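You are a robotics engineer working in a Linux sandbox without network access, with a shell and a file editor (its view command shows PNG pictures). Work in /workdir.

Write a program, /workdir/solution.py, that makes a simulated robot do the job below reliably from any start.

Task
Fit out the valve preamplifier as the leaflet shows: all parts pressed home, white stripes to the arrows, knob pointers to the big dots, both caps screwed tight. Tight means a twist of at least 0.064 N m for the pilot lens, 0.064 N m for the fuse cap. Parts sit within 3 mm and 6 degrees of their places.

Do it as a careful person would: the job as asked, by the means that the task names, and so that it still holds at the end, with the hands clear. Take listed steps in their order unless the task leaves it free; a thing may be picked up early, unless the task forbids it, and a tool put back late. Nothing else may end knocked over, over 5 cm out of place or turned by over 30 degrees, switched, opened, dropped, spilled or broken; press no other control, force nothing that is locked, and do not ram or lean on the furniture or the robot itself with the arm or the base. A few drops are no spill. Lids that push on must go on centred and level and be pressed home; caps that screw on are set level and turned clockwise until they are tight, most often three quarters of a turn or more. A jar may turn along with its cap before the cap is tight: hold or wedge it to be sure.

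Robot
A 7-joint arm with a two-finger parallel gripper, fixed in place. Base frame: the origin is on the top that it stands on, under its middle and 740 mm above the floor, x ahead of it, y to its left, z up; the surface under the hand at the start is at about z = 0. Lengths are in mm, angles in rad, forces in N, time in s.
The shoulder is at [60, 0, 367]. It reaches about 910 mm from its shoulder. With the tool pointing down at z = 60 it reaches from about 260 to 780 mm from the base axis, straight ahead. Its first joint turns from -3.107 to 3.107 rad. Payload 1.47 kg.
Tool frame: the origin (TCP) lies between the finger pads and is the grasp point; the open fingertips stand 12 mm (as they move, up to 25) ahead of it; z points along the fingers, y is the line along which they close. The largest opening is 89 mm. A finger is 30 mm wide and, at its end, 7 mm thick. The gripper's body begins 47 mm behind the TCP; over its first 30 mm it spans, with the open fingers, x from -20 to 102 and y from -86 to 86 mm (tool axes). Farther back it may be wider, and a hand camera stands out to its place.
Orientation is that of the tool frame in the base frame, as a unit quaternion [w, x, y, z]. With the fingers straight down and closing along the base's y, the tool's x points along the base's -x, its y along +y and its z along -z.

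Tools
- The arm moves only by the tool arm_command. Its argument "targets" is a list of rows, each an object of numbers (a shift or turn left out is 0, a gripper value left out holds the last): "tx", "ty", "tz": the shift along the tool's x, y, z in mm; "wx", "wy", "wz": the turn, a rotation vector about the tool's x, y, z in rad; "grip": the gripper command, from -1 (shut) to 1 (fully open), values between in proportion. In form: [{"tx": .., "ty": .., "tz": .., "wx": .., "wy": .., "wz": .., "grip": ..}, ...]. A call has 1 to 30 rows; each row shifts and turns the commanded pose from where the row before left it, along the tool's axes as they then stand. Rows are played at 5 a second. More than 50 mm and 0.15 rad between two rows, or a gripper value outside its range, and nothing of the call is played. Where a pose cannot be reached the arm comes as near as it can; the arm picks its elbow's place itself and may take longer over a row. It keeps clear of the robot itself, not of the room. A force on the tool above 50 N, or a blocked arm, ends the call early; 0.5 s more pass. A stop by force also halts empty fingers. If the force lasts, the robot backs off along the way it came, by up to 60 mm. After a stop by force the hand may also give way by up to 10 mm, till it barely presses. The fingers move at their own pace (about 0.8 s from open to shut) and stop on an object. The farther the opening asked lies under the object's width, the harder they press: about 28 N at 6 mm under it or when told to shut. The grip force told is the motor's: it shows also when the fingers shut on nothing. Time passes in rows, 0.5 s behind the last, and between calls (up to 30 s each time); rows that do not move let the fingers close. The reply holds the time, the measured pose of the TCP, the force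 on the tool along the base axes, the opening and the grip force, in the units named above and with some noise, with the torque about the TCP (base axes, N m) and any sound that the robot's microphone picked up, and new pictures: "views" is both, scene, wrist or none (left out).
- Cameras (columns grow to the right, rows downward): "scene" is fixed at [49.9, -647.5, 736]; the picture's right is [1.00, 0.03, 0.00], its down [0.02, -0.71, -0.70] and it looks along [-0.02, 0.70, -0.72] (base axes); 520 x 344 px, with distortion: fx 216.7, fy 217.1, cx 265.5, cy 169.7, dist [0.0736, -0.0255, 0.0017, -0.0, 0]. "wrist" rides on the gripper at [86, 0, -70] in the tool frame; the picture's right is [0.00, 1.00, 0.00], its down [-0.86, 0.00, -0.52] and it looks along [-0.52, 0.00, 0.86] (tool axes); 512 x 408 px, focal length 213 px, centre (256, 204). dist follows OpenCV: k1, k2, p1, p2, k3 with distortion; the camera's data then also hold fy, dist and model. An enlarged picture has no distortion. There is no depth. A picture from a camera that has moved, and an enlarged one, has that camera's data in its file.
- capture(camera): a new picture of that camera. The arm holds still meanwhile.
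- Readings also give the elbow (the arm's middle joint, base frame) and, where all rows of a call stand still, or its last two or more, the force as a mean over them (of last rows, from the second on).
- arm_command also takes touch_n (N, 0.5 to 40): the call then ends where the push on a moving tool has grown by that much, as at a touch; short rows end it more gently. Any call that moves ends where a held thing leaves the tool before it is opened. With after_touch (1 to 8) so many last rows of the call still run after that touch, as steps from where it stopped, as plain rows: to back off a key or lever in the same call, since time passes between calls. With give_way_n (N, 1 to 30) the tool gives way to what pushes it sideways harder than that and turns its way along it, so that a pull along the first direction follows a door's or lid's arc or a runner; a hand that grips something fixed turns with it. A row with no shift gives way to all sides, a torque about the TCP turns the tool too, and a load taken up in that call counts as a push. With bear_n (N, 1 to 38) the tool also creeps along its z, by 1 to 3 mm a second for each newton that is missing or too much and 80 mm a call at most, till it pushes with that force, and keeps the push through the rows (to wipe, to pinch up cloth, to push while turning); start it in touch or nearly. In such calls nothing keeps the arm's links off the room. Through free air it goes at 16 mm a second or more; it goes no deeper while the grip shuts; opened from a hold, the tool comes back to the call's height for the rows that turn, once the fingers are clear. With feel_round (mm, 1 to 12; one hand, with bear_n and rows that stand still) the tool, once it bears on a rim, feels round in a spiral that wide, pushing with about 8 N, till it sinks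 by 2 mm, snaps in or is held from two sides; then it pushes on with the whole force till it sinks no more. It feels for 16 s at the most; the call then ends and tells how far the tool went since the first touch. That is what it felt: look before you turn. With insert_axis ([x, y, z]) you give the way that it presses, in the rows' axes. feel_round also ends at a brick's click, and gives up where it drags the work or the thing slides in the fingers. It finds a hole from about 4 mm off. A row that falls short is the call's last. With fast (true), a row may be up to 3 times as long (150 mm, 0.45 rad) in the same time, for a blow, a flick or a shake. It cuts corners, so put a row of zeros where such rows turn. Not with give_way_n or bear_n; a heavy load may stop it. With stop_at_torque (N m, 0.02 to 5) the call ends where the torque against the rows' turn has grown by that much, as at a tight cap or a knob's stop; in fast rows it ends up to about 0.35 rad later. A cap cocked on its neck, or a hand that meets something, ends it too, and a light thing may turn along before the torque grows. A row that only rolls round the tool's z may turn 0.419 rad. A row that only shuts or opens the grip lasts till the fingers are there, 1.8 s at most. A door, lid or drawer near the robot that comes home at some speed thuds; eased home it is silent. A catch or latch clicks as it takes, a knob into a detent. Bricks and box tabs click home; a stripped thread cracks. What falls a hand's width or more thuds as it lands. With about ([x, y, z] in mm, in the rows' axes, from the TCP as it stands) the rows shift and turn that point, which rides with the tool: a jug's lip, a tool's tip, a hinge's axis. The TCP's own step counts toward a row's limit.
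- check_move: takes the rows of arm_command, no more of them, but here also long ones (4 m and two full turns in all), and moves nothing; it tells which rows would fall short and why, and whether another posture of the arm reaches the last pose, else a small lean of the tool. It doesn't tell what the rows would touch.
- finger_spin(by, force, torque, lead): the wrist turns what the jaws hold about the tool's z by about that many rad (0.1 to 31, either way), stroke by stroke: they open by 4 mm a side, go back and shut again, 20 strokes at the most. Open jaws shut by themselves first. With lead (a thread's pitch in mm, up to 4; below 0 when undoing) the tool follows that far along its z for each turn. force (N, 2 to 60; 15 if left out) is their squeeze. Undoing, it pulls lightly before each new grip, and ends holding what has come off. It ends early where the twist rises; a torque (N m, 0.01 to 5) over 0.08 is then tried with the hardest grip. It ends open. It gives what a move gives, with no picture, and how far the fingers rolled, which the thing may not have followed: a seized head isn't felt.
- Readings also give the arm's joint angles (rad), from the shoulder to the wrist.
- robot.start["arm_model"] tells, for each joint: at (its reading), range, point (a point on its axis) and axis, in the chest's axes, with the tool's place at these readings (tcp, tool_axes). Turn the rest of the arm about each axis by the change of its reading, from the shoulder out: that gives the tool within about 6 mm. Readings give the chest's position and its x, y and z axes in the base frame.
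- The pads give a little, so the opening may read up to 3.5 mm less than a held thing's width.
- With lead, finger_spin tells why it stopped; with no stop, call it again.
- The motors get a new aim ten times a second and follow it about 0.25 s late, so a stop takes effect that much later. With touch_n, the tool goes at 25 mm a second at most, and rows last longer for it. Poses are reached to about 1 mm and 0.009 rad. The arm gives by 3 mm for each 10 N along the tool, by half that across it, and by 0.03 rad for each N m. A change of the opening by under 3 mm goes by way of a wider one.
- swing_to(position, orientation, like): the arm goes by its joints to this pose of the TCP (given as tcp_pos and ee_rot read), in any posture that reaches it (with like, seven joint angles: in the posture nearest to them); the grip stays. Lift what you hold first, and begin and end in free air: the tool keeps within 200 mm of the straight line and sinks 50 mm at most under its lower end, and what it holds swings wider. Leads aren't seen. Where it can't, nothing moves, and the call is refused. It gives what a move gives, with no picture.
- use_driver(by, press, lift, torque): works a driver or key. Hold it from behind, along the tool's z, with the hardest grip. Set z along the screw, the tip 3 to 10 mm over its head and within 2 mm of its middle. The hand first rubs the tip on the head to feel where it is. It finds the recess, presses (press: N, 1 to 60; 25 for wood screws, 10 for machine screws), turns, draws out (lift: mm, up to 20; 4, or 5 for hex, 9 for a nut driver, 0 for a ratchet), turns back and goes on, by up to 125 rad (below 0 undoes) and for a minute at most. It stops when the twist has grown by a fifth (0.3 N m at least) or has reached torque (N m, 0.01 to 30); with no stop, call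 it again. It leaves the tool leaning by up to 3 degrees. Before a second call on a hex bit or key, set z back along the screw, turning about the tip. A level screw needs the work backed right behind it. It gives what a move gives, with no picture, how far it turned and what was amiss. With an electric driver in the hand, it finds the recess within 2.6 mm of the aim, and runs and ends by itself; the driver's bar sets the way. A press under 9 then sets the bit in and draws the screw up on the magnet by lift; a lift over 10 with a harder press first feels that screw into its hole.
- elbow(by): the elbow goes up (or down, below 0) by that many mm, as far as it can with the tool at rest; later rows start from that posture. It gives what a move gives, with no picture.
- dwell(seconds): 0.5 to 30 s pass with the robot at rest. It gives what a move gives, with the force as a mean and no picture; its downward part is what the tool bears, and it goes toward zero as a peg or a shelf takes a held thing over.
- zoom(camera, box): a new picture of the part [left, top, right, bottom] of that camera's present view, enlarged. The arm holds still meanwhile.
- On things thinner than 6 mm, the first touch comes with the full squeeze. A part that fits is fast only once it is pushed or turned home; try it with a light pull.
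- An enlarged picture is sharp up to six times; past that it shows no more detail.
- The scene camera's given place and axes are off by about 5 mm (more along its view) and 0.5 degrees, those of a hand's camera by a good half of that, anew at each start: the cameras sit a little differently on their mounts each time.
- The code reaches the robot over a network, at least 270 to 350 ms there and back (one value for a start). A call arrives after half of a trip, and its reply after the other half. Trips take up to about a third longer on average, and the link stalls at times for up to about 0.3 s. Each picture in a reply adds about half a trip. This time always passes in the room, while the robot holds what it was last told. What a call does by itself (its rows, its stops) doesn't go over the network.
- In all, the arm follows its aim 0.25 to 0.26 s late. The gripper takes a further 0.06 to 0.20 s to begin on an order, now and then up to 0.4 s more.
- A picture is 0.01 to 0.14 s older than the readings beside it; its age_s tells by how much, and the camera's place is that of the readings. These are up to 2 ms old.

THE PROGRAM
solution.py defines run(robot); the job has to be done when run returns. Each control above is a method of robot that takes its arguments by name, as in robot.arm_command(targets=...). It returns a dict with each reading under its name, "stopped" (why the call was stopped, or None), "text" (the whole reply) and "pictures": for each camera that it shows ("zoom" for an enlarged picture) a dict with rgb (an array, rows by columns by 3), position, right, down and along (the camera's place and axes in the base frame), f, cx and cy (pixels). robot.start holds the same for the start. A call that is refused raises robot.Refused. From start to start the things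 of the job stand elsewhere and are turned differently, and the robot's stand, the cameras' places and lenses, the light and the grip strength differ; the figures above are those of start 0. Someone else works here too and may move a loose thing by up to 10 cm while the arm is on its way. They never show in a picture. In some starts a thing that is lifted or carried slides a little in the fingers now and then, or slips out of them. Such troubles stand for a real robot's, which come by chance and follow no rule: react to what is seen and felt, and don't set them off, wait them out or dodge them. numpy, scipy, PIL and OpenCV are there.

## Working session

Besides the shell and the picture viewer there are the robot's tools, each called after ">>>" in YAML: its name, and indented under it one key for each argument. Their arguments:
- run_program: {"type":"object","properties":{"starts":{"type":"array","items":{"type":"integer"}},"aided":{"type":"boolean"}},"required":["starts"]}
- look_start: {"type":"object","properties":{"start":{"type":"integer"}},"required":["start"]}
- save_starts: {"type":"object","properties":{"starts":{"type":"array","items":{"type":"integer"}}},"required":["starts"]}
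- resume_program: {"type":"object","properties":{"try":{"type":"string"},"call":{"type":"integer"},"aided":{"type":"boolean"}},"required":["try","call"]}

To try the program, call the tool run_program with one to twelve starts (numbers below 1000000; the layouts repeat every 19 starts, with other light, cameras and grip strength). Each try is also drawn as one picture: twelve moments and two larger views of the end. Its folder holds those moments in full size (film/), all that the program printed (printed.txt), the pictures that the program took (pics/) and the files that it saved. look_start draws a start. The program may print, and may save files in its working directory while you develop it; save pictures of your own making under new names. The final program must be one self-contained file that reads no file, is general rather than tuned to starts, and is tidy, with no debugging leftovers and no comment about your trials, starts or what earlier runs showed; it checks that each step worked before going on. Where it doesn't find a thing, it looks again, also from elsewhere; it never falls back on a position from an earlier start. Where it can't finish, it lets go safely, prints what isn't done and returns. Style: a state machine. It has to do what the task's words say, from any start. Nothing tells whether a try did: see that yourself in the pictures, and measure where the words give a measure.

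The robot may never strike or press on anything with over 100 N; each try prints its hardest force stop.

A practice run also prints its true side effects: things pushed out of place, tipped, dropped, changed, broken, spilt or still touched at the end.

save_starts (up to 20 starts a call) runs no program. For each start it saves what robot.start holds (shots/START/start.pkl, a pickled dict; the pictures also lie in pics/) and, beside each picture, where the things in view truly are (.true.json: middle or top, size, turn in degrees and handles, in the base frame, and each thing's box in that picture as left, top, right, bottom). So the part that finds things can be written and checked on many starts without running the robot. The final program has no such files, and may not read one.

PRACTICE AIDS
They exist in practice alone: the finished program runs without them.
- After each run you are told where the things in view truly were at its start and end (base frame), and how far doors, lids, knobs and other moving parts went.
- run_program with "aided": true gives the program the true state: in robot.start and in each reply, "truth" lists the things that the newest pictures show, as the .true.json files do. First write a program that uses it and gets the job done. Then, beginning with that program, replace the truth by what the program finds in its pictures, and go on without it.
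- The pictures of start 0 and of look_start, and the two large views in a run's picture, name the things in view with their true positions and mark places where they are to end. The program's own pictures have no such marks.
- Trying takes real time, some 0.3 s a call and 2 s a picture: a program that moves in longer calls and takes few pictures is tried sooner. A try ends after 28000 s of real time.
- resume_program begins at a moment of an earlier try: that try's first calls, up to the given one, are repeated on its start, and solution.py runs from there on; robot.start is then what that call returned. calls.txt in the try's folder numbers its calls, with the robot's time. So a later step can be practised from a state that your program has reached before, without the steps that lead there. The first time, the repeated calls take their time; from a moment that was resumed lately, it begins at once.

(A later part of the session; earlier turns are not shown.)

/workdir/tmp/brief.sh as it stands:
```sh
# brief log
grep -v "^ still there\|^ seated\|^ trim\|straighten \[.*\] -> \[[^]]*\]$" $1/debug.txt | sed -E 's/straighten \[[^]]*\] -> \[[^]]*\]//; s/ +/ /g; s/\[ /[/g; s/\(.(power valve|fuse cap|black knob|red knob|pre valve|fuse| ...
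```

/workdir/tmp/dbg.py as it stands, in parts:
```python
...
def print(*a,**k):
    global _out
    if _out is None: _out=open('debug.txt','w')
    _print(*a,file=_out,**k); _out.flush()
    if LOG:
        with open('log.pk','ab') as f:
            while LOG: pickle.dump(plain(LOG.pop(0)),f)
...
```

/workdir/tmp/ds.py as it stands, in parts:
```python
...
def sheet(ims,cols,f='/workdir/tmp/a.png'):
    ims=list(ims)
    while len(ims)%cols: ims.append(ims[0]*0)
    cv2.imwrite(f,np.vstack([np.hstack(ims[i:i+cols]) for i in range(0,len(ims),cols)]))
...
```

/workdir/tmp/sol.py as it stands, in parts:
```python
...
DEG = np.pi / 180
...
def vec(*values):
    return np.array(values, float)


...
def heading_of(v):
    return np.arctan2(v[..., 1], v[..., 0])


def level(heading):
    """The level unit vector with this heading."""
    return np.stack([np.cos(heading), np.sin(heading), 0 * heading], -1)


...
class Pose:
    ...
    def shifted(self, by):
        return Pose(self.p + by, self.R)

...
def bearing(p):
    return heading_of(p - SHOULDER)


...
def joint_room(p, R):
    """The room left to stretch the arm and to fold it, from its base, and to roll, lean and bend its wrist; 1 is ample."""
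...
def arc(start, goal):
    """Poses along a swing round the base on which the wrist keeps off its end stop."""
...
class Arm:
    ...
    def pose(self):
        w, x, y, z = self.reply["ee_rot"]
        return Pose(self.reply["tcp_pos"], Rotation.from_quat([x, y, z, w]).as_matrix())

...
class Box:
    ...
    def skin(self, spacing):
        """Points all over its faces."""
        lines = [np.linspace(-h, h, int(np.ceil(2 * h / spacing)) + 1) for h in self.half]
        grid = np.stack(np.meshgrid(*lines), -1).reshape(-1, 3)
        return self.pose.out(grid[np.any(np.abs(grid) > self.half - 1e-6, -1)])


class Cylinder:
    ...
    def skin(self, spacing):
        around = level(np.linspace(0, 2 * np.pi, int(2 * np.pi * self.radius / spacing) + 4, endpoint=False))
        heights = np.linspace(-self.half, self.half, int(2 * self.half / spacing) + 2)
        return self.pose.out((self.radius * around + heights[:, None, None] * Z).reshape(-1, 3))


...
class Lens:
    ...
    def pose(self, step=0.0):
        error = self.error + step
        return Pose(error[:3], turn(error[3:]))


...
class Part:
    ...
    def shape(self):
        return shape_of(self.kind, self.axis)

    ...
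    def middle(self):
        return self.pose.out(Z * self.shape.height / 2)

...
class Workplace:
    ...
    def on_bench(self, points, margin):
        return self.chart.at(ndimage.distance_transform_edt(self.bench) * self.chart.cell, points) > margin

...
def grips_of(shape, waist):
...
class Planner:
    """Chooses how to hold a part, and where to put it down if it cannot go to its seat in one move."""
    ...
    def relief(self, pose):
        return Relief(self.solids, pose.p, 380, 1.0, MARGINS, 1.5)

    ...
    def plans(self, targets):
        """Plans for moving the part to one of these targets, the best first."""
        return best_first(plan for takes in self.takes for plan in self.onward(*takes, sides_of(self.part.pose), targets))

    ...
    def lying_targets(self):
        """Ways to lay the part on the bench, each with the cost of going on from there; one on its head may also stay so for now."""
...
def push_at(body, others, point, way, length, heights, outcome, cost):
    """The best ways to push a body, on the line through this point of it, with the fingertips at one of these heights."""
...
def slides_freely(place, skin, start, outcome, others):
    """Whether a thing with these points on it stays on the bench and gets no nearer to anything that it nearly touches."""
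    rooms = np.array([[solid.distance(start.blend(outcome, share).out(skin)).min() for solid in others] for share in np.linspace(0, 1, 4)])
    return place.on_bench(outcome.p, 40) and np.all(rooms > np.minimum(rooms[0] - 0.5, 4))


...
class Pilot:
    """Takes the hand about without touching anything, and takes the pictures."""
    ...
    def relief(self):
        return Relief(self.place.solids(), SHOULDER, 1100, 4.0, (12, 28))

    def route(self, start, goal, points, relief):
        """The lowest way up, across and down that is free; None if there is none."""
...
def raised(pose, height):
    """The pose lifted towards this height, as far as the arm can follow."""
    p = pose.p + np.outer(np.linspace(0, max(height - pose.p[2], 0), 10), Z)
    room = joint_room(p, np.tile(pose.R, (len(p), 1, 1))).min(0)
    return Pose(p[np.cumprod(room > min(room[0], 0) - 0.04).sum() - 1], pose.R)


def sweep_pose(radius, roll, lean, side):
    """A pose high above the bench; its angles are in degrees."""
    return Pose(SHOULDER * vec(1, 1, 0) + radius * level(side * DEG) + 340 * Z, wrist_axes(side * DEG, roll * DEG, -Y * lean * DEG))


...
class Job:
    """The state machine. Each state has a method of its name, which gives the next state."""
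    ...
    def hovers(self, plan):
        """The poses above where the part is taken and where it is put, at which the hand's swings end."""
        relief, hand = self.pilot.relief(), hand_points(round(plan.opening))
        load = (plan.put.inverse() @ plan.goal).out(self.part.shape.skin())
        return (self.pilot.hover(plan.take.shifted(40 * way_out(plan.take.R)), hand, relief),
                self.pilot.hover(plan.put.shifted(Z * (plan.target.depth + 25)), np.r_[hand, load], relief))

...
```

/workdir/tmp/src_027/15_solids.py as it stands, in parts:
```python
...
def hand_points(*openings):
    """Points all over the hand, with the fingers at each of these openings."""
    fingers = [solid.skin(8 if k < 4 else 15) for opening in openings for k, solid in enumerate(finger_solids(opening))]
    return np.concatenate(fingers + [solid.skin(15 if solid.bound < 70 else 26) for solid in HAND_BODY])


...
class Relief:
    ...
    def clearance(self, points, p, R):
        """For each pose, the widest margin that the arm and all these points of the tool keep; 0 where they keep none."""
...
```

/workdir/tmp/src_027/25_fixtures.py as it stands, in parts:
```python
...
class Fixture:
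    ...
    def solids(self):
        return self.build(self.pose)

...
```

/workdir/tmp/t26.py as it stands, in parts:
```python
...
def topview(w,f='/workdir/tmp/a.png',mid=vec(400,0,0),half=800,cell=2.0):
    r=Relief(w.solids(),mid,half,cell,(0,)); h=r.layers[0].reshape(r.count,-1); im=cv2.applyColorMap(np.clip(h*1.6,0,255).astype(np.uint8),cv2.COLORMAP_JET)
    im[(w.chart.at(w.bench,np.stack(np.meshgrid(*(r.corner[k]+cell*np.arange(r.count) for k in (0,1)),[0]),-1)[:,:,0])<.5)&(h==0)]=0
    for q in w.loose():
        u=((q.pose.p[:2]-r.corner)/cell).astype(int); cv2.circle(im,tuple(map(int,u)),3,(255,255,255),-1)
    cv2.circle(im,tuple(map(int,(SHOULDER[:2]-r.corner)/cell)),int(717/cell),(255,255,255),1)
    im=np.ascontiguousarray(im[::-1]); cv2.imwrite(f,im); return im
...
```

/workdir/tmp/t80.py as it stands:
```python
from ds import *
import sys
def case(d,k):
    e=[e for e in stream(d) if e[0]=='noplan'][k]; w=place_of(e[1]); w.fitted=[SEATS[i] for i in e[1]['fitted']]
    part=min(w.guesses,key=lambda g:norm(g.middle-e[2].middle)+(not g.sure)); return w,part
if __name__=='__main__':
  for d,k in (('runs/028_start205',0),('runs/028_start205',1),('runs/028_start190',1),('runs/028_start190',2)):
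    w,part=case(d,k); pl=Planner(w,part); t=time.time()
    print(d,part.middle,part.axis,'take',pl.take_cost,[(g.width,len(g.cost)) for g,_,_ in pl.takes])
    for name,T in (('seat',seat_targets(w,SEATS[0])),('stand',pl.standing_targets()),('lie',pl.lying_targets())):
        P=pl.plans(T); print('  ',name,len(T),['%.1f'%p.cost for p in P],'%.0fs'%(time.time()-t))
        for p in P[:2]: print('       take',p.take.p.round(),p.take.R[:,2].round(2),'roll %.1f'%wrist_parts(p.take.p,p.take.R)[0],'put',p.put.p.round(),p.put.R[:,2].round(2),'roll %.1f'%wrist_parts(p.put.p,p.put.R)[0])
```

```bash
cd /workdir; cat src/15_solids.py; cat > tmp/t81.py <<'E'
from t80 import *
import cProfile,pstats
class A: pass
def pilot_of(w):
    a=A(); a.width=88.8; p=Pilot.__new__(Pilot); p.arm=a; p.place=w; p.load=np.zeros((0,3)); return p
if __name__=='__main__':
  for d,k in (('runs/028_start205',1),('runs/028_start190',2)):
    w,part=case(d,k); pl=Planner(w,part); [grips_of(part.shape,x) for x in part.shape.waists]
    pr=cProfile.Profile(); pr.enable(); pl.take_cost; pr.disable()
    if k==1: pstats.Stats(pr).sort_stats('cumtime').print_stats(8); print([len(grips_of(part.shape,x).cost) for x in part.shape.waists])
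    P=pl.plans(pl.lying_targets()); pil=pilot_of(w); j=Job.__new__(Job); j.pilot=pil; j.part=part
    rest=sweep_pose(400,180,0,bearing(part.middle)/DEG)
    for p in P[:3]:
        a,b=j.hovers(p); relief,hand=pil.relief(),hand_points(round(p.opening))
        print(a.p.round(),joint_room(a.p,a.R).round(2),b.p.round(),joint_room(b.p,b.R).round(2),[pil.route(*e,hand,relief) is not None for e in ((rest,a),(a,b))])
        for height in min(a.p[2], b.p[2]) + vec(0, 40, 80, 130, 190, 260, 340):
            ends=[raised(e,height) for e in (a,b)]; poses=[ends[0]]+arc(*ends); pp,R=np.array([x.p for x in poses]),np.array([x.R for x in poses])
            print('   ',round(height),[round(e.p[2]) for e in ends],''.join(str(int(c//12)) for c in relief.clearance(hand,pp,R)),joint_room(pp,R).min(1).round(2))
E
OMP_NUM_THREADS=1 python3 tmp/t81.py 2>&1 | grep -v "^$" | cut -c1-190
```

```text
# -------------------------------------------------------------------- solids

class Box:
    def __init__(self, low, high, pose=Pose()):
        self.half = np.abs(np.subtract(high, low)) / 2
        self.pose = pose @ Pose(np.add(low, high) / 2)
        self.bound = norm(self.half)

    def distance(self, points):
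        over = np.abs(self.pose.into(points)) - self.half
        return norm(np.maximum(over, 0)) + np.minimum(over.max(-1), 0)

    def entry(self, eye, rays):
        """How many times its length each ray from the eye goes before it enters; infinite where it misses."""
        start, ways = local_rays(self.pose, eye, rays)
        return first_inside([((-half - at) / way, (half - at) / way) for half, at, way in zip(self.half, start, ways)])

    def skin(self, spacing):
        """Points all over its faces."""
        lines = [np.linspace(-h, h, int(np.ceil(2 * h / spacing)) + 1) for h in self.half]
        grid = np.stack(np.meshgrid(*lines), -1).reshape(-1, 3)
        return self.pose.out(grid[np.any(np.abs(grid) > self.half - 1e-6, -1)])


class Cylinder:
    def __init__(self, radius, low, high, pose=Pose()):
        self.radius, self.half = radius, (high - low) / 2
        self.pose = pose @ Pose(Z * (low + high) / 2)
        self.bound = np.hypot(radius, self.half)

    def distance(self, points):
        local = self.pose.into(points)
        out, up = np.hypot(local[..., 0], local[..., 1]) - self.radius, np.abs(local[..., 2]) - self.half
        return np.hypot(np.maximum(out, 0), np.maximum(up, 0)) + np.minimum(np.maximum(out, up), 0)

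    def entry(self, eye, rays):
        (x, y, z), (dx, dy, dz) = local_rays(self.pose, eye, rays)
        flat = dx * dx + dy * dy
        nearest = -(x * dx + y * dy) / flat
        half = np.sqrt(np.maximum(nearest ** 2 - (x * x + y * y - (self.radius - 0.3) ** 2) / flat, 0))
        return first_inside([(nearest - half, nearest + half), ((-self.half - z) / dz, (self.half - z) / dz)])

    def skin(self, spacing):
        around = level(np.linspace(0, 2 * np.pi, int(2 * np.pi * self.radius / spacing) + 4, endpoint=False))
        heights = np.linspace(-self.half, self.half, int(2 * self.half / spacing) + 2)
        return self.pose.out((self.radius * around + heights[:, None, None] * Z).reshape(-1, 3))


def local_rays(pose, eye, rays):
    return np.moveaxis(pose.into(eye), -1, 0), np.moveaxis(rays @ pose.R, -1, 0) + 1e-9


def first_inside(spans):
    first = np.max([np.minimum(*span) for span in spans], 0)
    return np.where((first > 0) & (first < np.min([np.maximum(*span) for span in spans], 0)), first, np.inf)


def first_entry(eye, rays, solids):
    return np.min([solid.entry(eye, rays) for solid in solids] + [np.full(rays.shape[:-1], np.inf)], 0)


def hidden(points, eye, solids):
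    return first_entry(eye, points - eye, solids) < 0.996


def fingertip(opening):
    """How far the fingertips stand ahead of the TCP."""
    return np.sqrt(55 ** 2 - (opening / 2 - 9) ** 2) - 29.9


def finger_solids(opening):
    tip, gap = fingertip(opening), opening / 2
    pieces = [(16, 0, 7, 0, 39), (8, 7, 14, 8, 45), (14, 0, 18, 39, 56), (12, 0, 32, 52, 70), (7, 15, 48, 61, 92)]
    return [Box((-wide, side * (gap + inner), tip - back), (wide, side * (gap + outer), tip - front))
            for wide, inner, outer, front, back in pieces for side in (-1, 1)]


PALM = Box((-26, -50, -80), (26, 50, -44))
CAMERA_BODY = Box((-15, -15, -15), (15, 15, 15), Pose((90, 0, -78), LENS_AXES))
HAND_BODY = [PALM, CAMERA_BODY, Box((-36, -53, -150), (36, 53, -80)), Box((-59, -20, -120), (-33, 20, -75)),
             Box((34, -8, -126), (80, 8, -84)), Cylinder(58, -300, -150)]


@lru_cache(None)
def hand_points(*openings):
    """Points all over the hand, with the fingers at each of these openings."""
    fingers = [solid.skin(8 if k < 4 else 15) for opening in openings for k, solid in enumerate(finger_solids(opening))]
    return np.concatenate(fingers + [solid.skin(15 if solid.bound < 70 else 26) for solid in HAND_BODY])


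def arm_room(p, R, solids):
    """How far the wrist, and the forearm that joins it from one side, surely stay from these solids and the bench."""
    wrist, forearm, offset, _ = links(p, R)
    aside = np.cross(R[..., 2], offset)
    spine = np.stack([wrist - back * forearm + out * aside for back, out in ((0, 0), (0, 60), (70, 50), (140, 25), (210, 0))])
    room = spine[..., 2].copy()
    for solid in solids:
        near = norm(spine - solid.pose.p) < solid.bound + 90
        room[near] = np.minimum(room[near], solid.distance(spine[near]))
    return np.where(needs_flip(p, R), np.inf, room.min(0) - 55)


class Relief:
    """How high things stand on a square of the bench, with several margins round them and up to headroom above."""

    def __init__(self, solids, middle, half, cell, margins, headroom=np.inf):
        self.corner, self.cell, self.margins = np.float32([middle[0] - half, middle[1] - half]), cell, margins
        self.count, self.tall = int(2 * half / cell), [solid for solid in solids if solid.pose.p[2] + solid.bound > 75]
        heights = np.zeros((self.count, self.count), np.float32)
        for skin in sorted((solid.skin(999 if isinstance(solid, Box) else 8) for solid in solids), key=lambda skin: skin[:, 2].max()):
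            corners = np.round(16 * ((skin[:, :2] - self.corner) / cell - 0.5)).astype(np.int32)
            cv2.fillConvexPoly(heights, cv2.convexHull(corners), float(skin[:, 2].max()), shift=4)
        discs = [cv2.getStructuringElement(cv2.MORPH_ELLIPSE, (2 * int(margin / cell) + 1,) * 2) for margin in margins]
        self.layers = [(cv2.dilate(heights, disc) + min(margin, headroom)).ravel() for disc, margin in zip(discs, margins)]

    def cells(self, x, y):
        column, row = (np.clip((along - corner) / self.cell, 0, self.count - 1).astype(np.int32) for along, corner in zip((x, y), self.corner))
        return row * self.count + column

    def height(self, points):
        return self.layers[0][self.cells(points[..., 0], points[..., 1])]

    def clearance(self, points, p, R):
        """For each pose, the widest margin that the arm and all these points of the tool keep; 0 where they keep none."""
        found = np.zeros(len(p))
        for some in np.array_split(np.arange(len(p)), len(p) // 200 + 1):
            x, y, z = (np.float32(R[some]) @ np.float32(points.T) + np.float32(p[some, :, None])).transpose(1, 0, 2)
            cells = self.cells(x, y)
            for layer, margin in zip(self.layers, self.margins):
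                found[some[np.all(z > layer[cells], 1)]] = margin
        free = found > 0
        found[free] = np.minimum(found[free], np.r_[0, self.margins][np.searchsorted(self.margins, arm_room(p[free], R[free], self.tall))])
        return found
         45953 function calls in 0.821 seconds
   Ordered by: cumulative time
   List reduced from 178 to 8 due to restriction <8>
   ncalls  tottime  percall  cumtime  percall filename:lineno(function)
        1    0.000    0.000    0.821    0.821 /workdir/tmp/sol.py:1573(take_cost)
        1    0.002    0.002    0.821    0.821 /workdir/tmp/sol.py:1561(takes)
        4    0.006    0.001    0.817    0.204 /workdir/tmp/sol.py:1529(costs)
        4    0.000    0.000    0.367    0.092 /workdir/tmp/sol.py:1526(relief)
        4    0.026    0.007    0.367    0.092 /workdir/tmp/sol.py:438(__init__)
       16    0.278    0.017    0.278    0.017 {dilate}
        4    0.003    0.001    0.200    0.050 /workdir/tmp/sol.py:193(strain)
[778, 231]
[ 642. -408.   76.] [0.99 9.23 9.94 2.87 1.09 1.25] [ -76. -542.   61.] [3.26 6.96 7.6  1.57 1.1  1.11] [True, False]
    61 [76, 61] 10000000000000000000000001122 [0.99 6.96 7.6  1.57 1.09 1.11]
    101 [101, 101] 21000000000000000000000001122 [1.03 6.87 7.6  1.65 1.09 1.17]
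    141 [141, 141] 22100000000000000000000001122 [1.06 6.84 7.6  1.73 1.09 1.23]
    191 [191, 191] 22210000000000000000000001122 [1.02 6.91 7.6  1.82 1.09 1.31]
    251 [251, 251] 22222100000000000000000001122 [0.87 7.12 7.6  1.9  1.09 1.4 ]
    321 [321, 321] 22222221110000000000000001122 [0.54 7.55 7.6  1.99 1.09 1.49]
    401 [401, 401] 22222222210000000000000001122 [-0.01  8.24  7.6   2.08  1.09  1.57]
[ 642. -408.   76.] [0.99 9.23 9.94 1.2  1.09 1.25] [ -76. -542.   61.] [3.26 6.96 7.6  2.5  1.1  1.11] [True, False]
    61 [76, 61] 10000000000000000000000112 [0.99 6.96 7.6  1.2  1.09 1.11]
    101 [101, 101] 21000000000000000000000112 [1.03 6.87 7.6  1.18 1.09 1.17]
    141 [141, 141] 22100000000000000000000112 [1.06 6.84 7.6  1.14 1.09 1.23]
    191 [191, 191] 22210000000000000000000112 [1.02 6.91 7.6  1.1  1.09 1.31]
    251 [251, 251] 22221100000000000000000112 [0.87 7.12 7.6  1.04 1.09 1.4 ]
    321 [321, 321] 22222221000000000000000112 [0.54 7.55 7.6  0.97 1.09 1.49]
    401 [401, 401] 22222221000000000000000112 [-0.01  8.24  7.6   0.87  1.09  1.57]
[ 642. -408.   76.] [0.99 9.23 9.94 1.2  1.09 1.25] [-152. -545.   61.] [2.47 7.74 8.41 3.8  1.04 1.24] [True, False]
    61 [76, 61] 1000000000000000000012 [0.99 7.74 8.41 1.2  1.04 1.24]
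    101 [101, 101] 2000000000000000000012 [1.03 7.66 8.41 1.18 1.04 1.27]
    141 [141, 141] 2100000000000000000012 [1.06 7.64 8.41 1.14 1.04 1.32]
    191 [191, 191] 2210000000000000000012 [1.02 7.71 8.41 1.1  1.04 1.38]
    251 [251, 251] 2221000000000000000012 [0.87 7.91 8.41 1.04 1.04 1.45]
    321 [321, 321] 2222211000000000000012 [0.54 8.31 8.41 0.97 1.04 1.53]
    401 [401, 401] 2222221000000000000012 [-0.01  8.95  8.41  0.87  1.04  1.59]
[821. 247. 104.] [0.7  9.52 9.94 1.83 0.75 0.9 ] [ 147. -363.   67.] [5.57 4.65 5.32 3.09 1.04 1.2 ] [True, False]
    67 [104, 67] 11000000000000000001222222222222 [0.7  4.65 5.32 1.83 0.75 0.89]
    107 [107, 107] 11000000000000000001222222222222 [0.71 4.59 5.32 1.83 0.75 0.9 ]
    147 [147, 147] 22100000000000000001222222222222 [0.81 4.61 5.32 1.81 0.75 0.95]
    197 [197, 197] 22211000000000000011222222222222 [0.85 4.77 5.32 1.8  0.75 1.02]
    257 [257, 257] 22222110000000000011222222222222 [0.8  5.12 5.32 1.77 0.75 1.11]
    327 [327, 327] 22222222111000000111222222222222 [0.6  5.74 5.32 1.71 0.75 1.24]
    407 [407, 407] 22222222211000000111222222222222 [0.18 6.65 5.32 1.66 0.75 1.4 ]
[821. 247. 104.] [0.7  9.52 9.94 2.24 0.75 0.9 ] [ 147. -363.   67.] [5.57 4.65 5.32 0.98 1.04 1.2 ] [True, False]
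    67 [104, 67] 11210000000000000000022222222222 [0.7  4.65 5.32 0.98 0.75 0.89]
    107 [107, 107] 11210000000000000000122222222222 [0.71 4.59 5.32 1.04 0.75 0.9 ]
    147 [147, 147] 22220000000000000000122222222222 [0.81 4.61 5.32 1.09 0.75 0.95]
    197 [197, 197] 22221000000000000011222222222222 [0.85 4.77 5.32 1.14 0.75 1.02]
    257 [257, 257] 22222110000000000011222222222222 [0.8  5.12 5.32 1.19 0.75 1.11]
    327 [327, 327] 22222222111000000111222222222222 [0.6  5.74 5.32 1.25 0.75 1.24]
    407 [407, 407] 22222222211000000111222222222222 [0.18 6.65 5.32 1.3  0.75 1.4 ]
[821. 247. 104.] [0.7  9.52 9.94 1.83 0.75 0.9 ] [ 407. -356.   67.] [4.03 6.19 6.82 2.13 1.04 1.15] [True, False]
    67 [104, 67] 1100000000000000000222 [0.7  6.19 6.82 1.83 0.75 0.9 ]
    107 [107, 107] 1100000000000000000222 [0.71 6.1  6.82 1.83 0.75 0.9 ]
    147 [147, 147] 2210000000000000001222 [0.81 6.09 6.82 1.81 0.75 0.95]
    197 [197, 197] 2221000000000000001222 [0.85 6.18 6.82 1.8  0.75 1.02]
    257 [257, 257] 2222211000000000001222 [0.8  6.43 6.82 1.76 0.75 1.11]
    327 [327, 327] 2222222221100000112222 [0.6  6.91 6.82 1.66 0.75 1.24]
    407 [407, 407] 2222222221100000112222 [0.18 7.67 6.82 1.56 0.75 1.4 ]
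```

```bash
cd /workdir; grep -n "ROBOT_SOLIDS\|BASE_PLATE =" src/*.py | head -4; grep -n "def leaflet_solids" -A12 src/25_fixtures.py; cat > tmp/t82.py <<'E'
from t81 import *
from t26 import topview
w,part=case('runs/028_start190',1)
others=w.solids([part]); top=2*part.middle[2]
heights=[h for h in (6,13,21,29) if h<top-4]
for way in level(heading_of(part.axis)+np.arange(4)*np.pi/2):
  for length in (18,35,60):
    out=part.pose.shifted(way*length)
    fr=slides_freely(w,part.shape.skin(),part.pose,out,others)
    P=push_at(part.solid,others,part.middle,way,length,heights,out,0)
    print(way,length,fr,w.on_bench(out.p,40),['%.1f'%p.cost for p in P],'%.1f'%Planner(w,replace(part,pose=out),others).take_cost)
a=topview(w,mid=vec(500,0,0),half=600,cell=2.0)
w,part=case('runs/028_start205',1); b=topview(w,mid=vec(350,-300,0),half=600,cell=2.0); sheet([a,b],2)
E
OMP_NUM_THREADS=1 python3 tmp/t82.py
```

```text
src/25_fixtures.py:42:BASE_PLATE = Box((-137, -133, 0), (140, 218, 104))
src/25_fixtures.py:43:ROBOT_SOLIDS = [BASE_PLATE, Cylinder(75, 0, 480), Cylinder(52, 0, 900, Pose((-95, 160, 0)))]
src/45_workplace.py:101:        return ROBOT_SOLIDS + fixtures + (leaflet_solids(self.leaflet) if self.leaflet else [])
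src/45_workplace.py:108:            return ROBOT_SOLIDS
55:def leaflet_solids(pose):
56-    """The leaflet, its stand and the wall behind them."""
57-    cuts, sloping = (-3, 12, 30, 55, 85, 120, 160, 205, 255, 310), pose @ Pose(R=turn(X * LEAFLET_SLOPE))
58-    return ([Box((-219, low, -8), (219, high, 3), sloping) for low, high in zip(cuts, cuts[1:])]
59-            + [Box((-213, 60, 0), (213, 200, 100), pose), Box((-213, 115, 0), (213, 200, 200), pose),
60-               Box((-2000, 195, 0), (2000, 400, 1500), pose)])
61-
62-
63-class Chart:
64-    """A square of the bench seen from above, in cells."""
65-
66-    def __init__(self, middle, half, cell):
67-        self.cell = cell
[-0.04 -1.   -0.  ] 18 True True [] inf
[-0.04 -1.   -0.  ] 35 True True [] 2.8
[-0.04 -1.   -0.  ] 60 True True [] 2.3
[ 1.   -0.04 -0.  ] 18 True True ['1.6', '2.3'] inf
[ 1.   -0.04 -0.  ] 35 True True [] inf
[ 1.   -0.04 -0.  ] 60 True True [] inf
[0.04 1.   0.  ] 18 True True ['1.2', '1.2', '1.3'] inf
[0.04 1.   0.  ] 35 True True ['1.2', '1.2', '1.3'] inf
[0.04 1.   0.  ] 60 True True ['1.4', '1.4', '1.4'] inf
[-1.    0.04  0.  ] 18 True True [] 2.8
[-1.    0.04  0.  ] 35 False True [] inf
[-1.    0.04  0.  ] 60 False True [] inf
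```

View /workdir/tmp/a.png

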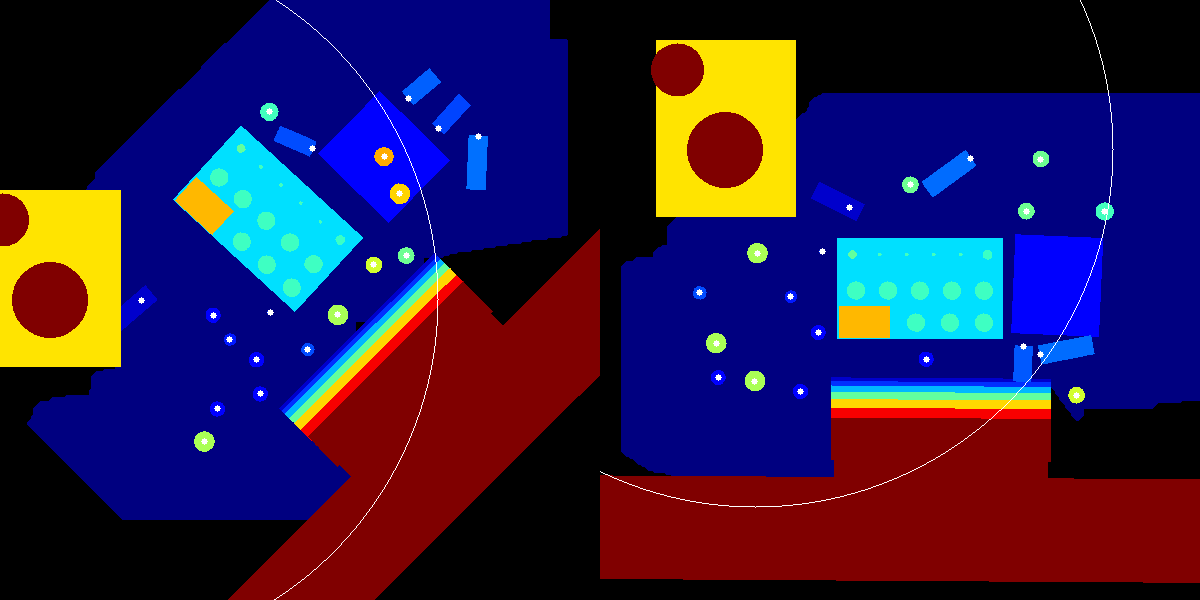

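```bash
cd /workdir; sh tmp/brief.sh runs/028_start196 190 | awk '/== bulb/{f=1} f' | grep -v "^ identify\|^ take miss" | head -60 | cut -c1-230; grep -n "lack\|== " runs/028_start196/debug.txt | awk -F: '{print $2}' | cut -c1-40 | tr '\n' ';' | cut -c1-1200
```

```text
== bulb t 1574
 study bulb [343.6 -71.6 14. ] [-0. 0. 1.] mark 1.00 views 2 TRUE[-63.6 317.6 52. ] tilt 0/0
 plan 1.3 [533. -155. 0.] slant 15 gap 7.0 w 11.0
 in hand: 0.58/0.58 [-1. 1. 0.] share 0.42 moved [0. 0. 0.] 0.0 mark 0.0 0.00 TRUE[-253.3 400.4 31.9] tilt 0/0
== bulb t 1623
 study bulb [533.3 -155.6 14. ] [-0. 0. 1.] mark 1.00 views 2 TRUE[-253.3 401.6 52. ] tilt 0/0
 plan 1.2 [533. -155. 0.] slant 0 gap 7.0 w 11.0
 in hand: 0.53/0.53 [-1. 0. 0.] share 0.65 moved [-0.3 -0. -0.3] 0.1 mark 0.0 0.00 TRUE[-251.9 400.5 31.8] tilt 0/0
== bulb t 1668
 study bulb [533.8 -154.9 14. ] [-0. 0. 1.] mark 1.00 views 2 TRUE[-253.8 400.9 52. ] tilt 0/0
 plan 1.2 [533. -155. 0.] slant 0 gap 7.0 w 11.0
 in hand: 0.59/0.59 [-1. 0. 0.] share 0.36 moved [-0.1 0. -0.1] 0.1 mark 0.0 0.00 TRUE[-251.1 400.9 31.9] tilt 0/0
== bulb t 1716
 study bulb [532.5 -155.5 14. ] [-0. 0. 1.] mark 1.00 views 2 TRUE[-252.5 401.5 52. ] tilt 0/0
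 plan 1.2 [533. -155. 0.] slant 0 gap 7.0 w 11.0
 in hand: 0.49/0.48 [-2. 0. 0.] share 0.54 moved [-0.1 -0. -0.1] 0.0 mark 0.0 0.00 TRUE[-252.9 401.7 31.8] tilt 0/0
== fuse t 1765
 study fuse [189.1 119.6 16. ] [0. 0. 1.] mark 1.00 views 2 TRUE[-0.1 0.4 0. ] tilt 0/0
 plan 0.5 seat slant 15 gap 7.0 w 6
 fixture 0.78 [-0.2 -0.3 0. ] in hand: 0.53/0.53 [0. 0. 0.] share 0.74 moved [-0. 0. -0.] 0.0 mark 0.0 0.00 TRUE[-0.8 -0.3 -0.1] tilt 0/0
 pressed [0.6 0. -0. ] [0. -0.7 1.3]
== bulb t 1825
 study bulb [533.5 -154.5 14. ] [-0. -0. 1.] mark 1.00 views 2 TRUE[-253.5 400.5 52. ] tilt 0/0
 plan 1.2 [533. -155. 0.] slant 0 gap 7.0 w 11.0
 in hand: 0.56/0.56 [-1. 0. 0.] share 0.37 moved [-0. 0. -0.1] 0.0 mark 0.0 0.00 TRUE[-253.4 400.2 32.2] tilt 0/0
== bulb t 1868
 study bulb [533.3 -155.6 14. ] [-0. 0. 1.] mark 1.00 views 2 TRUE[-253.3 401.6 52. ] tilt 0/0
 plan 1.2 [533. -155. 0.] slant 0 gap 7.0 w 11.0
 in hand: 0.57/0.57 [-1. 0. 0.] share 0.51 moved [-0.1 0. -0.1] 0.1 mark 0.0 0.00 TRUE[-253.3 400.9 32.2] tilt 0/0
== bulb t 1912
 study bulb [532. -156.1 14. ] [-0. 0. 1.] mark 1.00 views 2 TRUE[-252. 402.1 52. ] tilt 0/0
 plan 1.2 [533. -167. 0.] slant 0 gap 7.0 w 11.0
 in hand: 0.55/0.54 [-2. -1. 0.] share 0.82 moved [-0.3 -0. -0.3] 0.1 mark 0.0 0.00 TRUE[-252. 413.8 31.7] tilt 0/0
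== bulb t 1955
 study bulb [532.7 -167.9 14. ] [-0. 0. 1.] mark 1.00 views 2 TRUE[-252.7 413.9 52. ] tilt 0/0
 plan 1.2 [533. -167. 0.] slant 0 gap 7.0 w 11.0
 in hand: 0.52/0.52 [-1. 0. 0.] share 0.82 moved [-0.3 -0. -0.2] 0.1 mark 0.0 0.00 TRUE[-251.9 413.4 31.9] tilt 0/0
== bulb t 2008
 study bulb [533.3 -168.1 14. ] [-0. 0. 1.] mark 1.00 views 2 TRUE[-253.3 414.1 52. ] tilt 0/0
 plan 1.2 [533. -167. 0.] slant 0 gap 7.0 w 11.0
 in hand: 0.52/0.52 [-1. 0. 0.] share 0.64 moved [-0.3 0. -0.3] 0.1 mark 0.0 0.00 TRUE[-252.2 412.1 32.2] tilt 0/0
== bulb t 2065
 study bulb [533.4 -167. 14. ] [-0. 0. 1.] mark 1.00 views 2 TRUE[-253.4 413. 52. ] tilt 0/0
 plan 1.2 [533. -167. 0.] slant 0 gap 7.0 w 11.0
 in hand: 0.57/0.57 [-2. 0. 0.] share 0.64 moved [-0. -0. -0.] 0.0 mark 0.0 0.00 TRUE[-252.5 412.9 31.7] tilt 0/0
== bulb t 2118
 study bulb [532.3 -167. 14. ] [-0. 0. 1.] mark 1.00 views 2 TRUE[-252.3 413. 52. ] tilt 0/0
 plan 1.2 [533. -167. 0.] slant 0 gap 7.0 w 11.0
 in hand: 0.50/0.50 [-1. 0. 0.] share 0.76 moved [-0.2 0. -0.2] 0.1 mark 0.0 0.00 TRUE[-252.5 413.3 33.2] tilt 0/0
== bulb t 2167
 study bulb [533.7 -167.5 14. ] [0. 0. 1.] mark 1.00 views 2 TRUE[-253.7 413.5 52. ] tilt 0/0
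 no plan; take cost 0.0
 push 0.2 [529. -192. 30.] [4. 23. 0.] [-0. -0. 1.]
 pushed [4.6 22.4 -0. ] [0.4 0.8 -0.3] None
 pushed [4.6 22.4 -0. ] [0.4 0.8 -0.3] None
 study bulb [536.5 -148.3 5.5] [0.06 1. 0. ] mark 1.00 views 2 TRUE[-256.5 394.3 60.5] tilt 0/90
 no plan; take cost 0.8
 push 1.0 [538. -122. 30.] [-1. -23. 0.] [-0. -0. 1.]
 pushed [-0.8 -22.1 -0. ] [0.2 0.1 -0.4] None
 pushed [-0.8 -22.1 -0. ] [0.2 0.1 -0.4] None
 lack 25.7 (5.307866530142296, 0.0202080; lack 13.2 (19.294844913211854, 0.000540; lack 12.0 (20.41494927955107, 0.0102607;== left power valve t 294;== left power valve t 345;== right power valve t 397;== right power valve t 477;== right power valve t 551;== rectifier t 607;== left pre valve t 670;== middle pre valve t 715;== right pre valve t 782; lack -0.0 (31.391615738985447, 0.021935;== left shield t 893;== middle shield t 943;== right shield t 1011;== input transformer t 1064;== output transformer t 1141;== gain knob t 1211; identify black knob [430. 292.  10.] 0.; study black knob [429.9 290.8  10.3] [ ;== bass knob t 1283; identify red knob [400. -55.  10.] 0.60;== bass knob t 1317;== treble knob t 1478;== level knob t 1522; identify black knob [481. -65.  10.] 0.; study black knob [480.5 -64.7  10.2] [0;== bulb t 1574;== bulb t 1623;== bulb t 1668;== bulb t 1716;== fuse t 1765;== bulb t 1825;== bulb t 1868;== bulb t 1912;== bulb t 1955;== bulb t 2008;== bulb t 2065;== bulb t 2118;== bulb t 2167;
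```

```bash
cd /workdir; awk '/== fuse cap/{f=1} f' runs/028_start199/debug.txt | grep -v "^ identify" | sed -E 's/ +/ /g' | cut -c1-260 | head -70
```

```text
== fuse cap t 1935
 study fuse cap [ -80.9 -330.8 12.1] [-0. -0. 1.] mark 1.00 views 2 
 straighten [-1.157, -0.019, -1.103, 2.642, 0.532, 0.679, 0.679] -> [-1.457, -0.337, -0.037, 2.171, -0.014, 1.304, 1.154]
 plan 1.4 [-133. -460. 0.] slant 0 gap 7.0 w 23.0
 still there: share 0.86 moved [-0. 0.2 0. ] mark 0.0 1.00
 take miss [-0.1 0.9 -0.4] width 22.5 force [ 0.5 -0.4 -1. ] 23.8
 in hand: 0.78/0.78 [0. 0. 0.] share 0.62 moved [-0.2 -0. -0.2] 0.1 mark 0.0 0.00 
 trim [-0.1 -0.7] [0.1 1.1] [ 0.3 -0.2] [ 0.3 -0.2] [ 0.3 -0.2] put [ 0.1 -1. 0.2] [0.5 1. 0.7] False
== fuse cap t 1983
 study fuse cap [-133.3 -461.5 12.1] [ 0. -0. 1.] mark 1.00 views 2 
 plan 1.3 [-133. -460. 0.] slant 0 gap 7.0 w 23.0
 still there: share 0.89 moved [-0.2 0.6 0. ] mark 0.0 1.00
 take miss [ 0.1 -0. -0.6] width 22.3 force [-0.7 0.4 -0.5] 23.9
 in hand: 0.74/0.74 [2. 0. 0.] share 0.96 moved [ 0.2 -0. 0.2] 0.1 mark 0.0 0.00 
 trim [0.7 0.1] [-0.5 -0. ] [-0.6 -0.5] [ 0.7 -0.7] [-0.2 0.3] put [-0.6 -0.9 -0.2] [0.1 0. 0.6] False
== fuse cap t 2025
 study fuse cap [-133.4 -460.3 12.2] [0. 0. 1.] mark 1.00 views 2 
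 plan 2.1 seat slant 0 gap 7.0 w 23.0
 still there: share 0.79 moved [0. 0.3 0. ] mark 0.0 1.00
 take miss [-0.5 0.3 0.6] width 22.7 force [-0.2 -0.5 0.6] 24.4
 straighten [-1.759, 0.583, -0.194, 2.117, 0.234, 0.456, -1.213] -> [-1.422, -0.333, -0.068, 2.164, -0.019, 1.309, -1.028]
 flipped [0.213, -0.688, -0.831, 2.423, -0.518, 1.276, -1.482]
 fixture 0.88 [-0.2 -0.3 -0. ] in hand: 0.79/0.79 [0. 0. 0.] share 0.90 moved [-0.4 0. -0.3] 0.1 mark 0.0 0.00 
 trim [-0.9 0.1] [ 0.2 -0.2] [ 0.2 -0.2] [ 0.2 -0.2] [ 0.2 -0.2] put [-0.4 -0.3 -0.3] [ 3.3 -0.9 -7. ] False
 spin [ 1.9 -2.6 -1.6] 4.398 None [-0.52, -0.283, -0.475, 3.159, -0.469, 0.274, 3.072]
 spin [ 1.9 -3.3 -2.1] 8.796 None [-0.981, -0.267, 0.314, 3.156, 0.339, 0.278, 3.074]
 spin [-1.2 -1.7 -2.6] 8.847999999999999 the arm has no room for the strokes [-1.058, -0.284, 0.459, 3.164, 0.513, 0.274, 1.136]
 spin [-1.2 -1.7 -2.6] 8.847999999999999 the wrist has no room to roll [-1.058, -0.284, 0.459, 3.164, 0.513, 0.274, 1.136]
 spin [-1.2 -1.7 -2.6] 8.847999999999999 the wrist has no room to roll [-1.058, -0.284, 0.459, 3.164, 0.513, 0.274, 1.136]
 spin [-1.2 -1.7 -2.6] 8.847999999999999 the wrist has no room to roll [-1.058, -0.284, 0.459, 3.164, 0.513, 0.274, 1.136]
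tighten: the fuse cap did not screw down as it should
 recover [ 199. -143. 101.] [ 0.1 -1.1 -0.5] 22.6 None [-1.058, -0.284, 0.459, 3.164, 0.513, 0.274, 1.136] 
 straighten [-1.058, -0.284, 0.459, 3.164, 0.513, 0.274, 1.136] -> [-1.058, -0.284, 0.459, 3.166, 0.513, 0.274, 1.136]
 replan 1.6 seat
 straighten [-1.058, -0.284, 0.459, 3.166, 0.513, 0.274, 1.136] -> [-1.058, -0.284, 0.459, 3.166, 0.513, 0.274, 1.136]
 straighten [-1.058, -0.284, 0.459, 3.166, 0.513, 0.274, 1.136] -> [-1.058, -0.284, 0.459, 3.166, 0.513, 0.274, 1.136]
carry: the arm was stopped on its way: out of reach
 recover [ 199. -143. 101.] [-1.7 1.7 3.9] 22.6 None [-1.058, -0.284, 0.459, 3.166, 0.513, 0.274, 1.136] 
 straighten [-1.058, -0.284, 0.459, 3.166, 0.513, 0.274, 1.136] -> [-1.058, -0.284, 0.459, 3.166, 0.513, 0.274, 1.136]
 replan 1.6 seat
 straighten [-1.058, -0.284, 0.459, 3.166, 0.513, 0.274, 1.136] -> [-1.058, -0.284, 0.459, 3.166, 0.513, 0.274, 1.136]
 straighten [-1.058, -0.284, 0.459, 3.166, 0.513, 0.274, 1.136] -> [-1.058, -0.284, 0.459, 3.166, 0.513, 0.274, 1.136]
carry: the arm was stopped on its way: out of reach
 recover [ 199. -143. 101.] [ 0.9 -1.9 -0.5] 22.6 None [-1.058, -0.284, 0.459, 3.166, 0.513, 0.274, 1.136] 
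 straighten [-1.058, -0.284, 0.459, 3.166, 0.513, 0.274, 1.136] -> [-1.058, -0.284, 0.459, 3.166, 0.513, 0.274, 1.136]
 replan 1.2 [563. 8. -0.]
carry: the arm was stopped on its way: out of reach
 recover [ 199. -143. 101.] [ 0.9 -1.5 -0.1] 22.6 None [-1.058, -0.284, 0.459, 3.166, 0.513, 0.274, 1.136] 
 straighten [-1.058, -0.284, 0.459, 3.166, 0.513, 0.274, 1.136] -> [-1.058, -0.284, 0.459, 3.166, 0.513, 0.274, 1.136]
 replan 1.2 [ -61. -484. -0.]
carry: the arm was stopped on its way: out of reach
 recover [ 199. -143. 101.] [-1. 1.6 4. ] 22.6 None [-1.058, -0.284, 0.459, 3.166, 0.513, 0.274, 1.136] 
 straighten [-1.058, -0.284, 0.459, 3.166, 0.513, 0.274, 1.136] -> [-1.058, -0.284, 0.459, 3.166, 0.513, 0.274, 1.136]
 replan 1.2 [563. 8. -0.]
carry: the arm was stopped on its way: out of reach
 recover [ 199. -143. 101.] [-1.1 1. 3.7] 22.6 None [-1.058, -0.284, 0.459, 3.166, 0.513, 0.274, 1.136] 
 straighten [-1.058, -0.284, 0.459, 3.166, 0.513, 0.274, 1.136] -> [-1.058, -0.284, 0.459, 3.166, 0.513, 0.274, 1.136]
 replan 1.2 [ -61. -484. -0.]
carry: the arm was stopped on its way: out of reach
Not done: fuse cap
```

```bash
cd /workdir; grep -h " flipped" runs/028_*/debug.txt | sed 's/.*flipped/flipped/'; grep -c " flipped" runs/028_*/debug.txt; grep -n "check_move" runs/028_start196/texts.txt | grep -v "every row is in reach" | awk -F: '$1>1000' | cut -c1-520 | head -8
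```

```text
flipped [-0.016, 0.115, -0.836, 1.937, -3.056, -1.129, 1.094]
flipped [0.213, -0.688, -0.831, 2.423, -0.518, 1.276, -1.482]
flipped [1.143, 0.113, -0.846, 1.937, -3.056, -1.131, 1.094]
flipped [1.375, -0.698, -0.85, 2.419, -0.529, 1.279, -1.477]
flipped [1.096, 0.108, -0.799, 1.941, -3.06, -1.124, 1.1]
runs/028_start190/debug.txt:0
runs/028_start191/debug.txt:0
runs/028_start196/debug.txt:0
runs/028_start198/debug.txt:0
runs/028_start199/debug.txt:2
runs/028_start201/debug.txt:0
runs/028_start202/debug.txt:3
runs/028_start205/debug.txt:0
runs/028_start207/debug.txt:0
runs/028_start208/debug.txt:0
1021:1021 check_move None None None None None | would fall short: row 28 (row 28: the arm would meet the robot's body; short by 19.0 mm and 0.017 rad; no clear posture reaches the last pose from here; it does with the tool turned by [-0.506, 0.122, 0.0] rad about the base axes)
1022:1022 check_move None None None None None | would fall short: row 28 (row 28: the arm would meet the robot's body; short by 21.0 mm and 0.017 rad; no clear posture reaches the last pose from here; it does with the tool turned by [-0.506, 0.122, 0.0] rad about the base axes)
1023:1023 check_move None None None None None | would fall short: row 28 (row 28: the arm would meet the robot's body; short by 20.0 mm and 0.017 rad; no clear posture reaches the last pose from here; it does with the tool turned by [-0.506, 0.122, 0.0] rad about the base axes)
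1024:1024 check_move None None None None None | would fall short: row 26 (row 26: the arm would meet the robot's body; short by 20.0 mm and 0.0 rad; no clear posture reaches the last pose from here; it does with the tool turned by [-0.506, 0.122, 0.0] rad about the base axes)
1025:1025 check_move None None None None None | would fall short: row 23 (row 23: the arm would meet the robot's body; short by 18.0 mm and 0.0 rad; no clear posture reaches the last pose from here; it does with the tool turned by [-0.506, 0.122, 0.0] rad about the base axes)
1026:1026 check_move None None None None None | would fall short: row 24 (row 24: the arm would meet the robot's body; short by 20.0 mm and 0.0 rad; no clear posture reaches the last pose from here; it does with the tool turned by [-0.506, 0.122, 0.0] rad about the base axes)
1027:1027 check_move None None None None None | would fall short: row 27 (row 27: the arm would meet the robot's body; short by 19.0 mm and 0.0 rad; no clear posture reaches the last pose from here; it does with the tool turned by [-0.506, 0.122, 0.0] rad about the base axes)
1028:1028 check_move None None None None None | would fall short: row 28 (row 28: the arm would meet the robot's body; short by 19.0 mm and 0.0 rad; no clear posture reaches the last pose from here; it does with the tool turned by [-0.506, 0.122, 0.0] rad about the base axes)
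```

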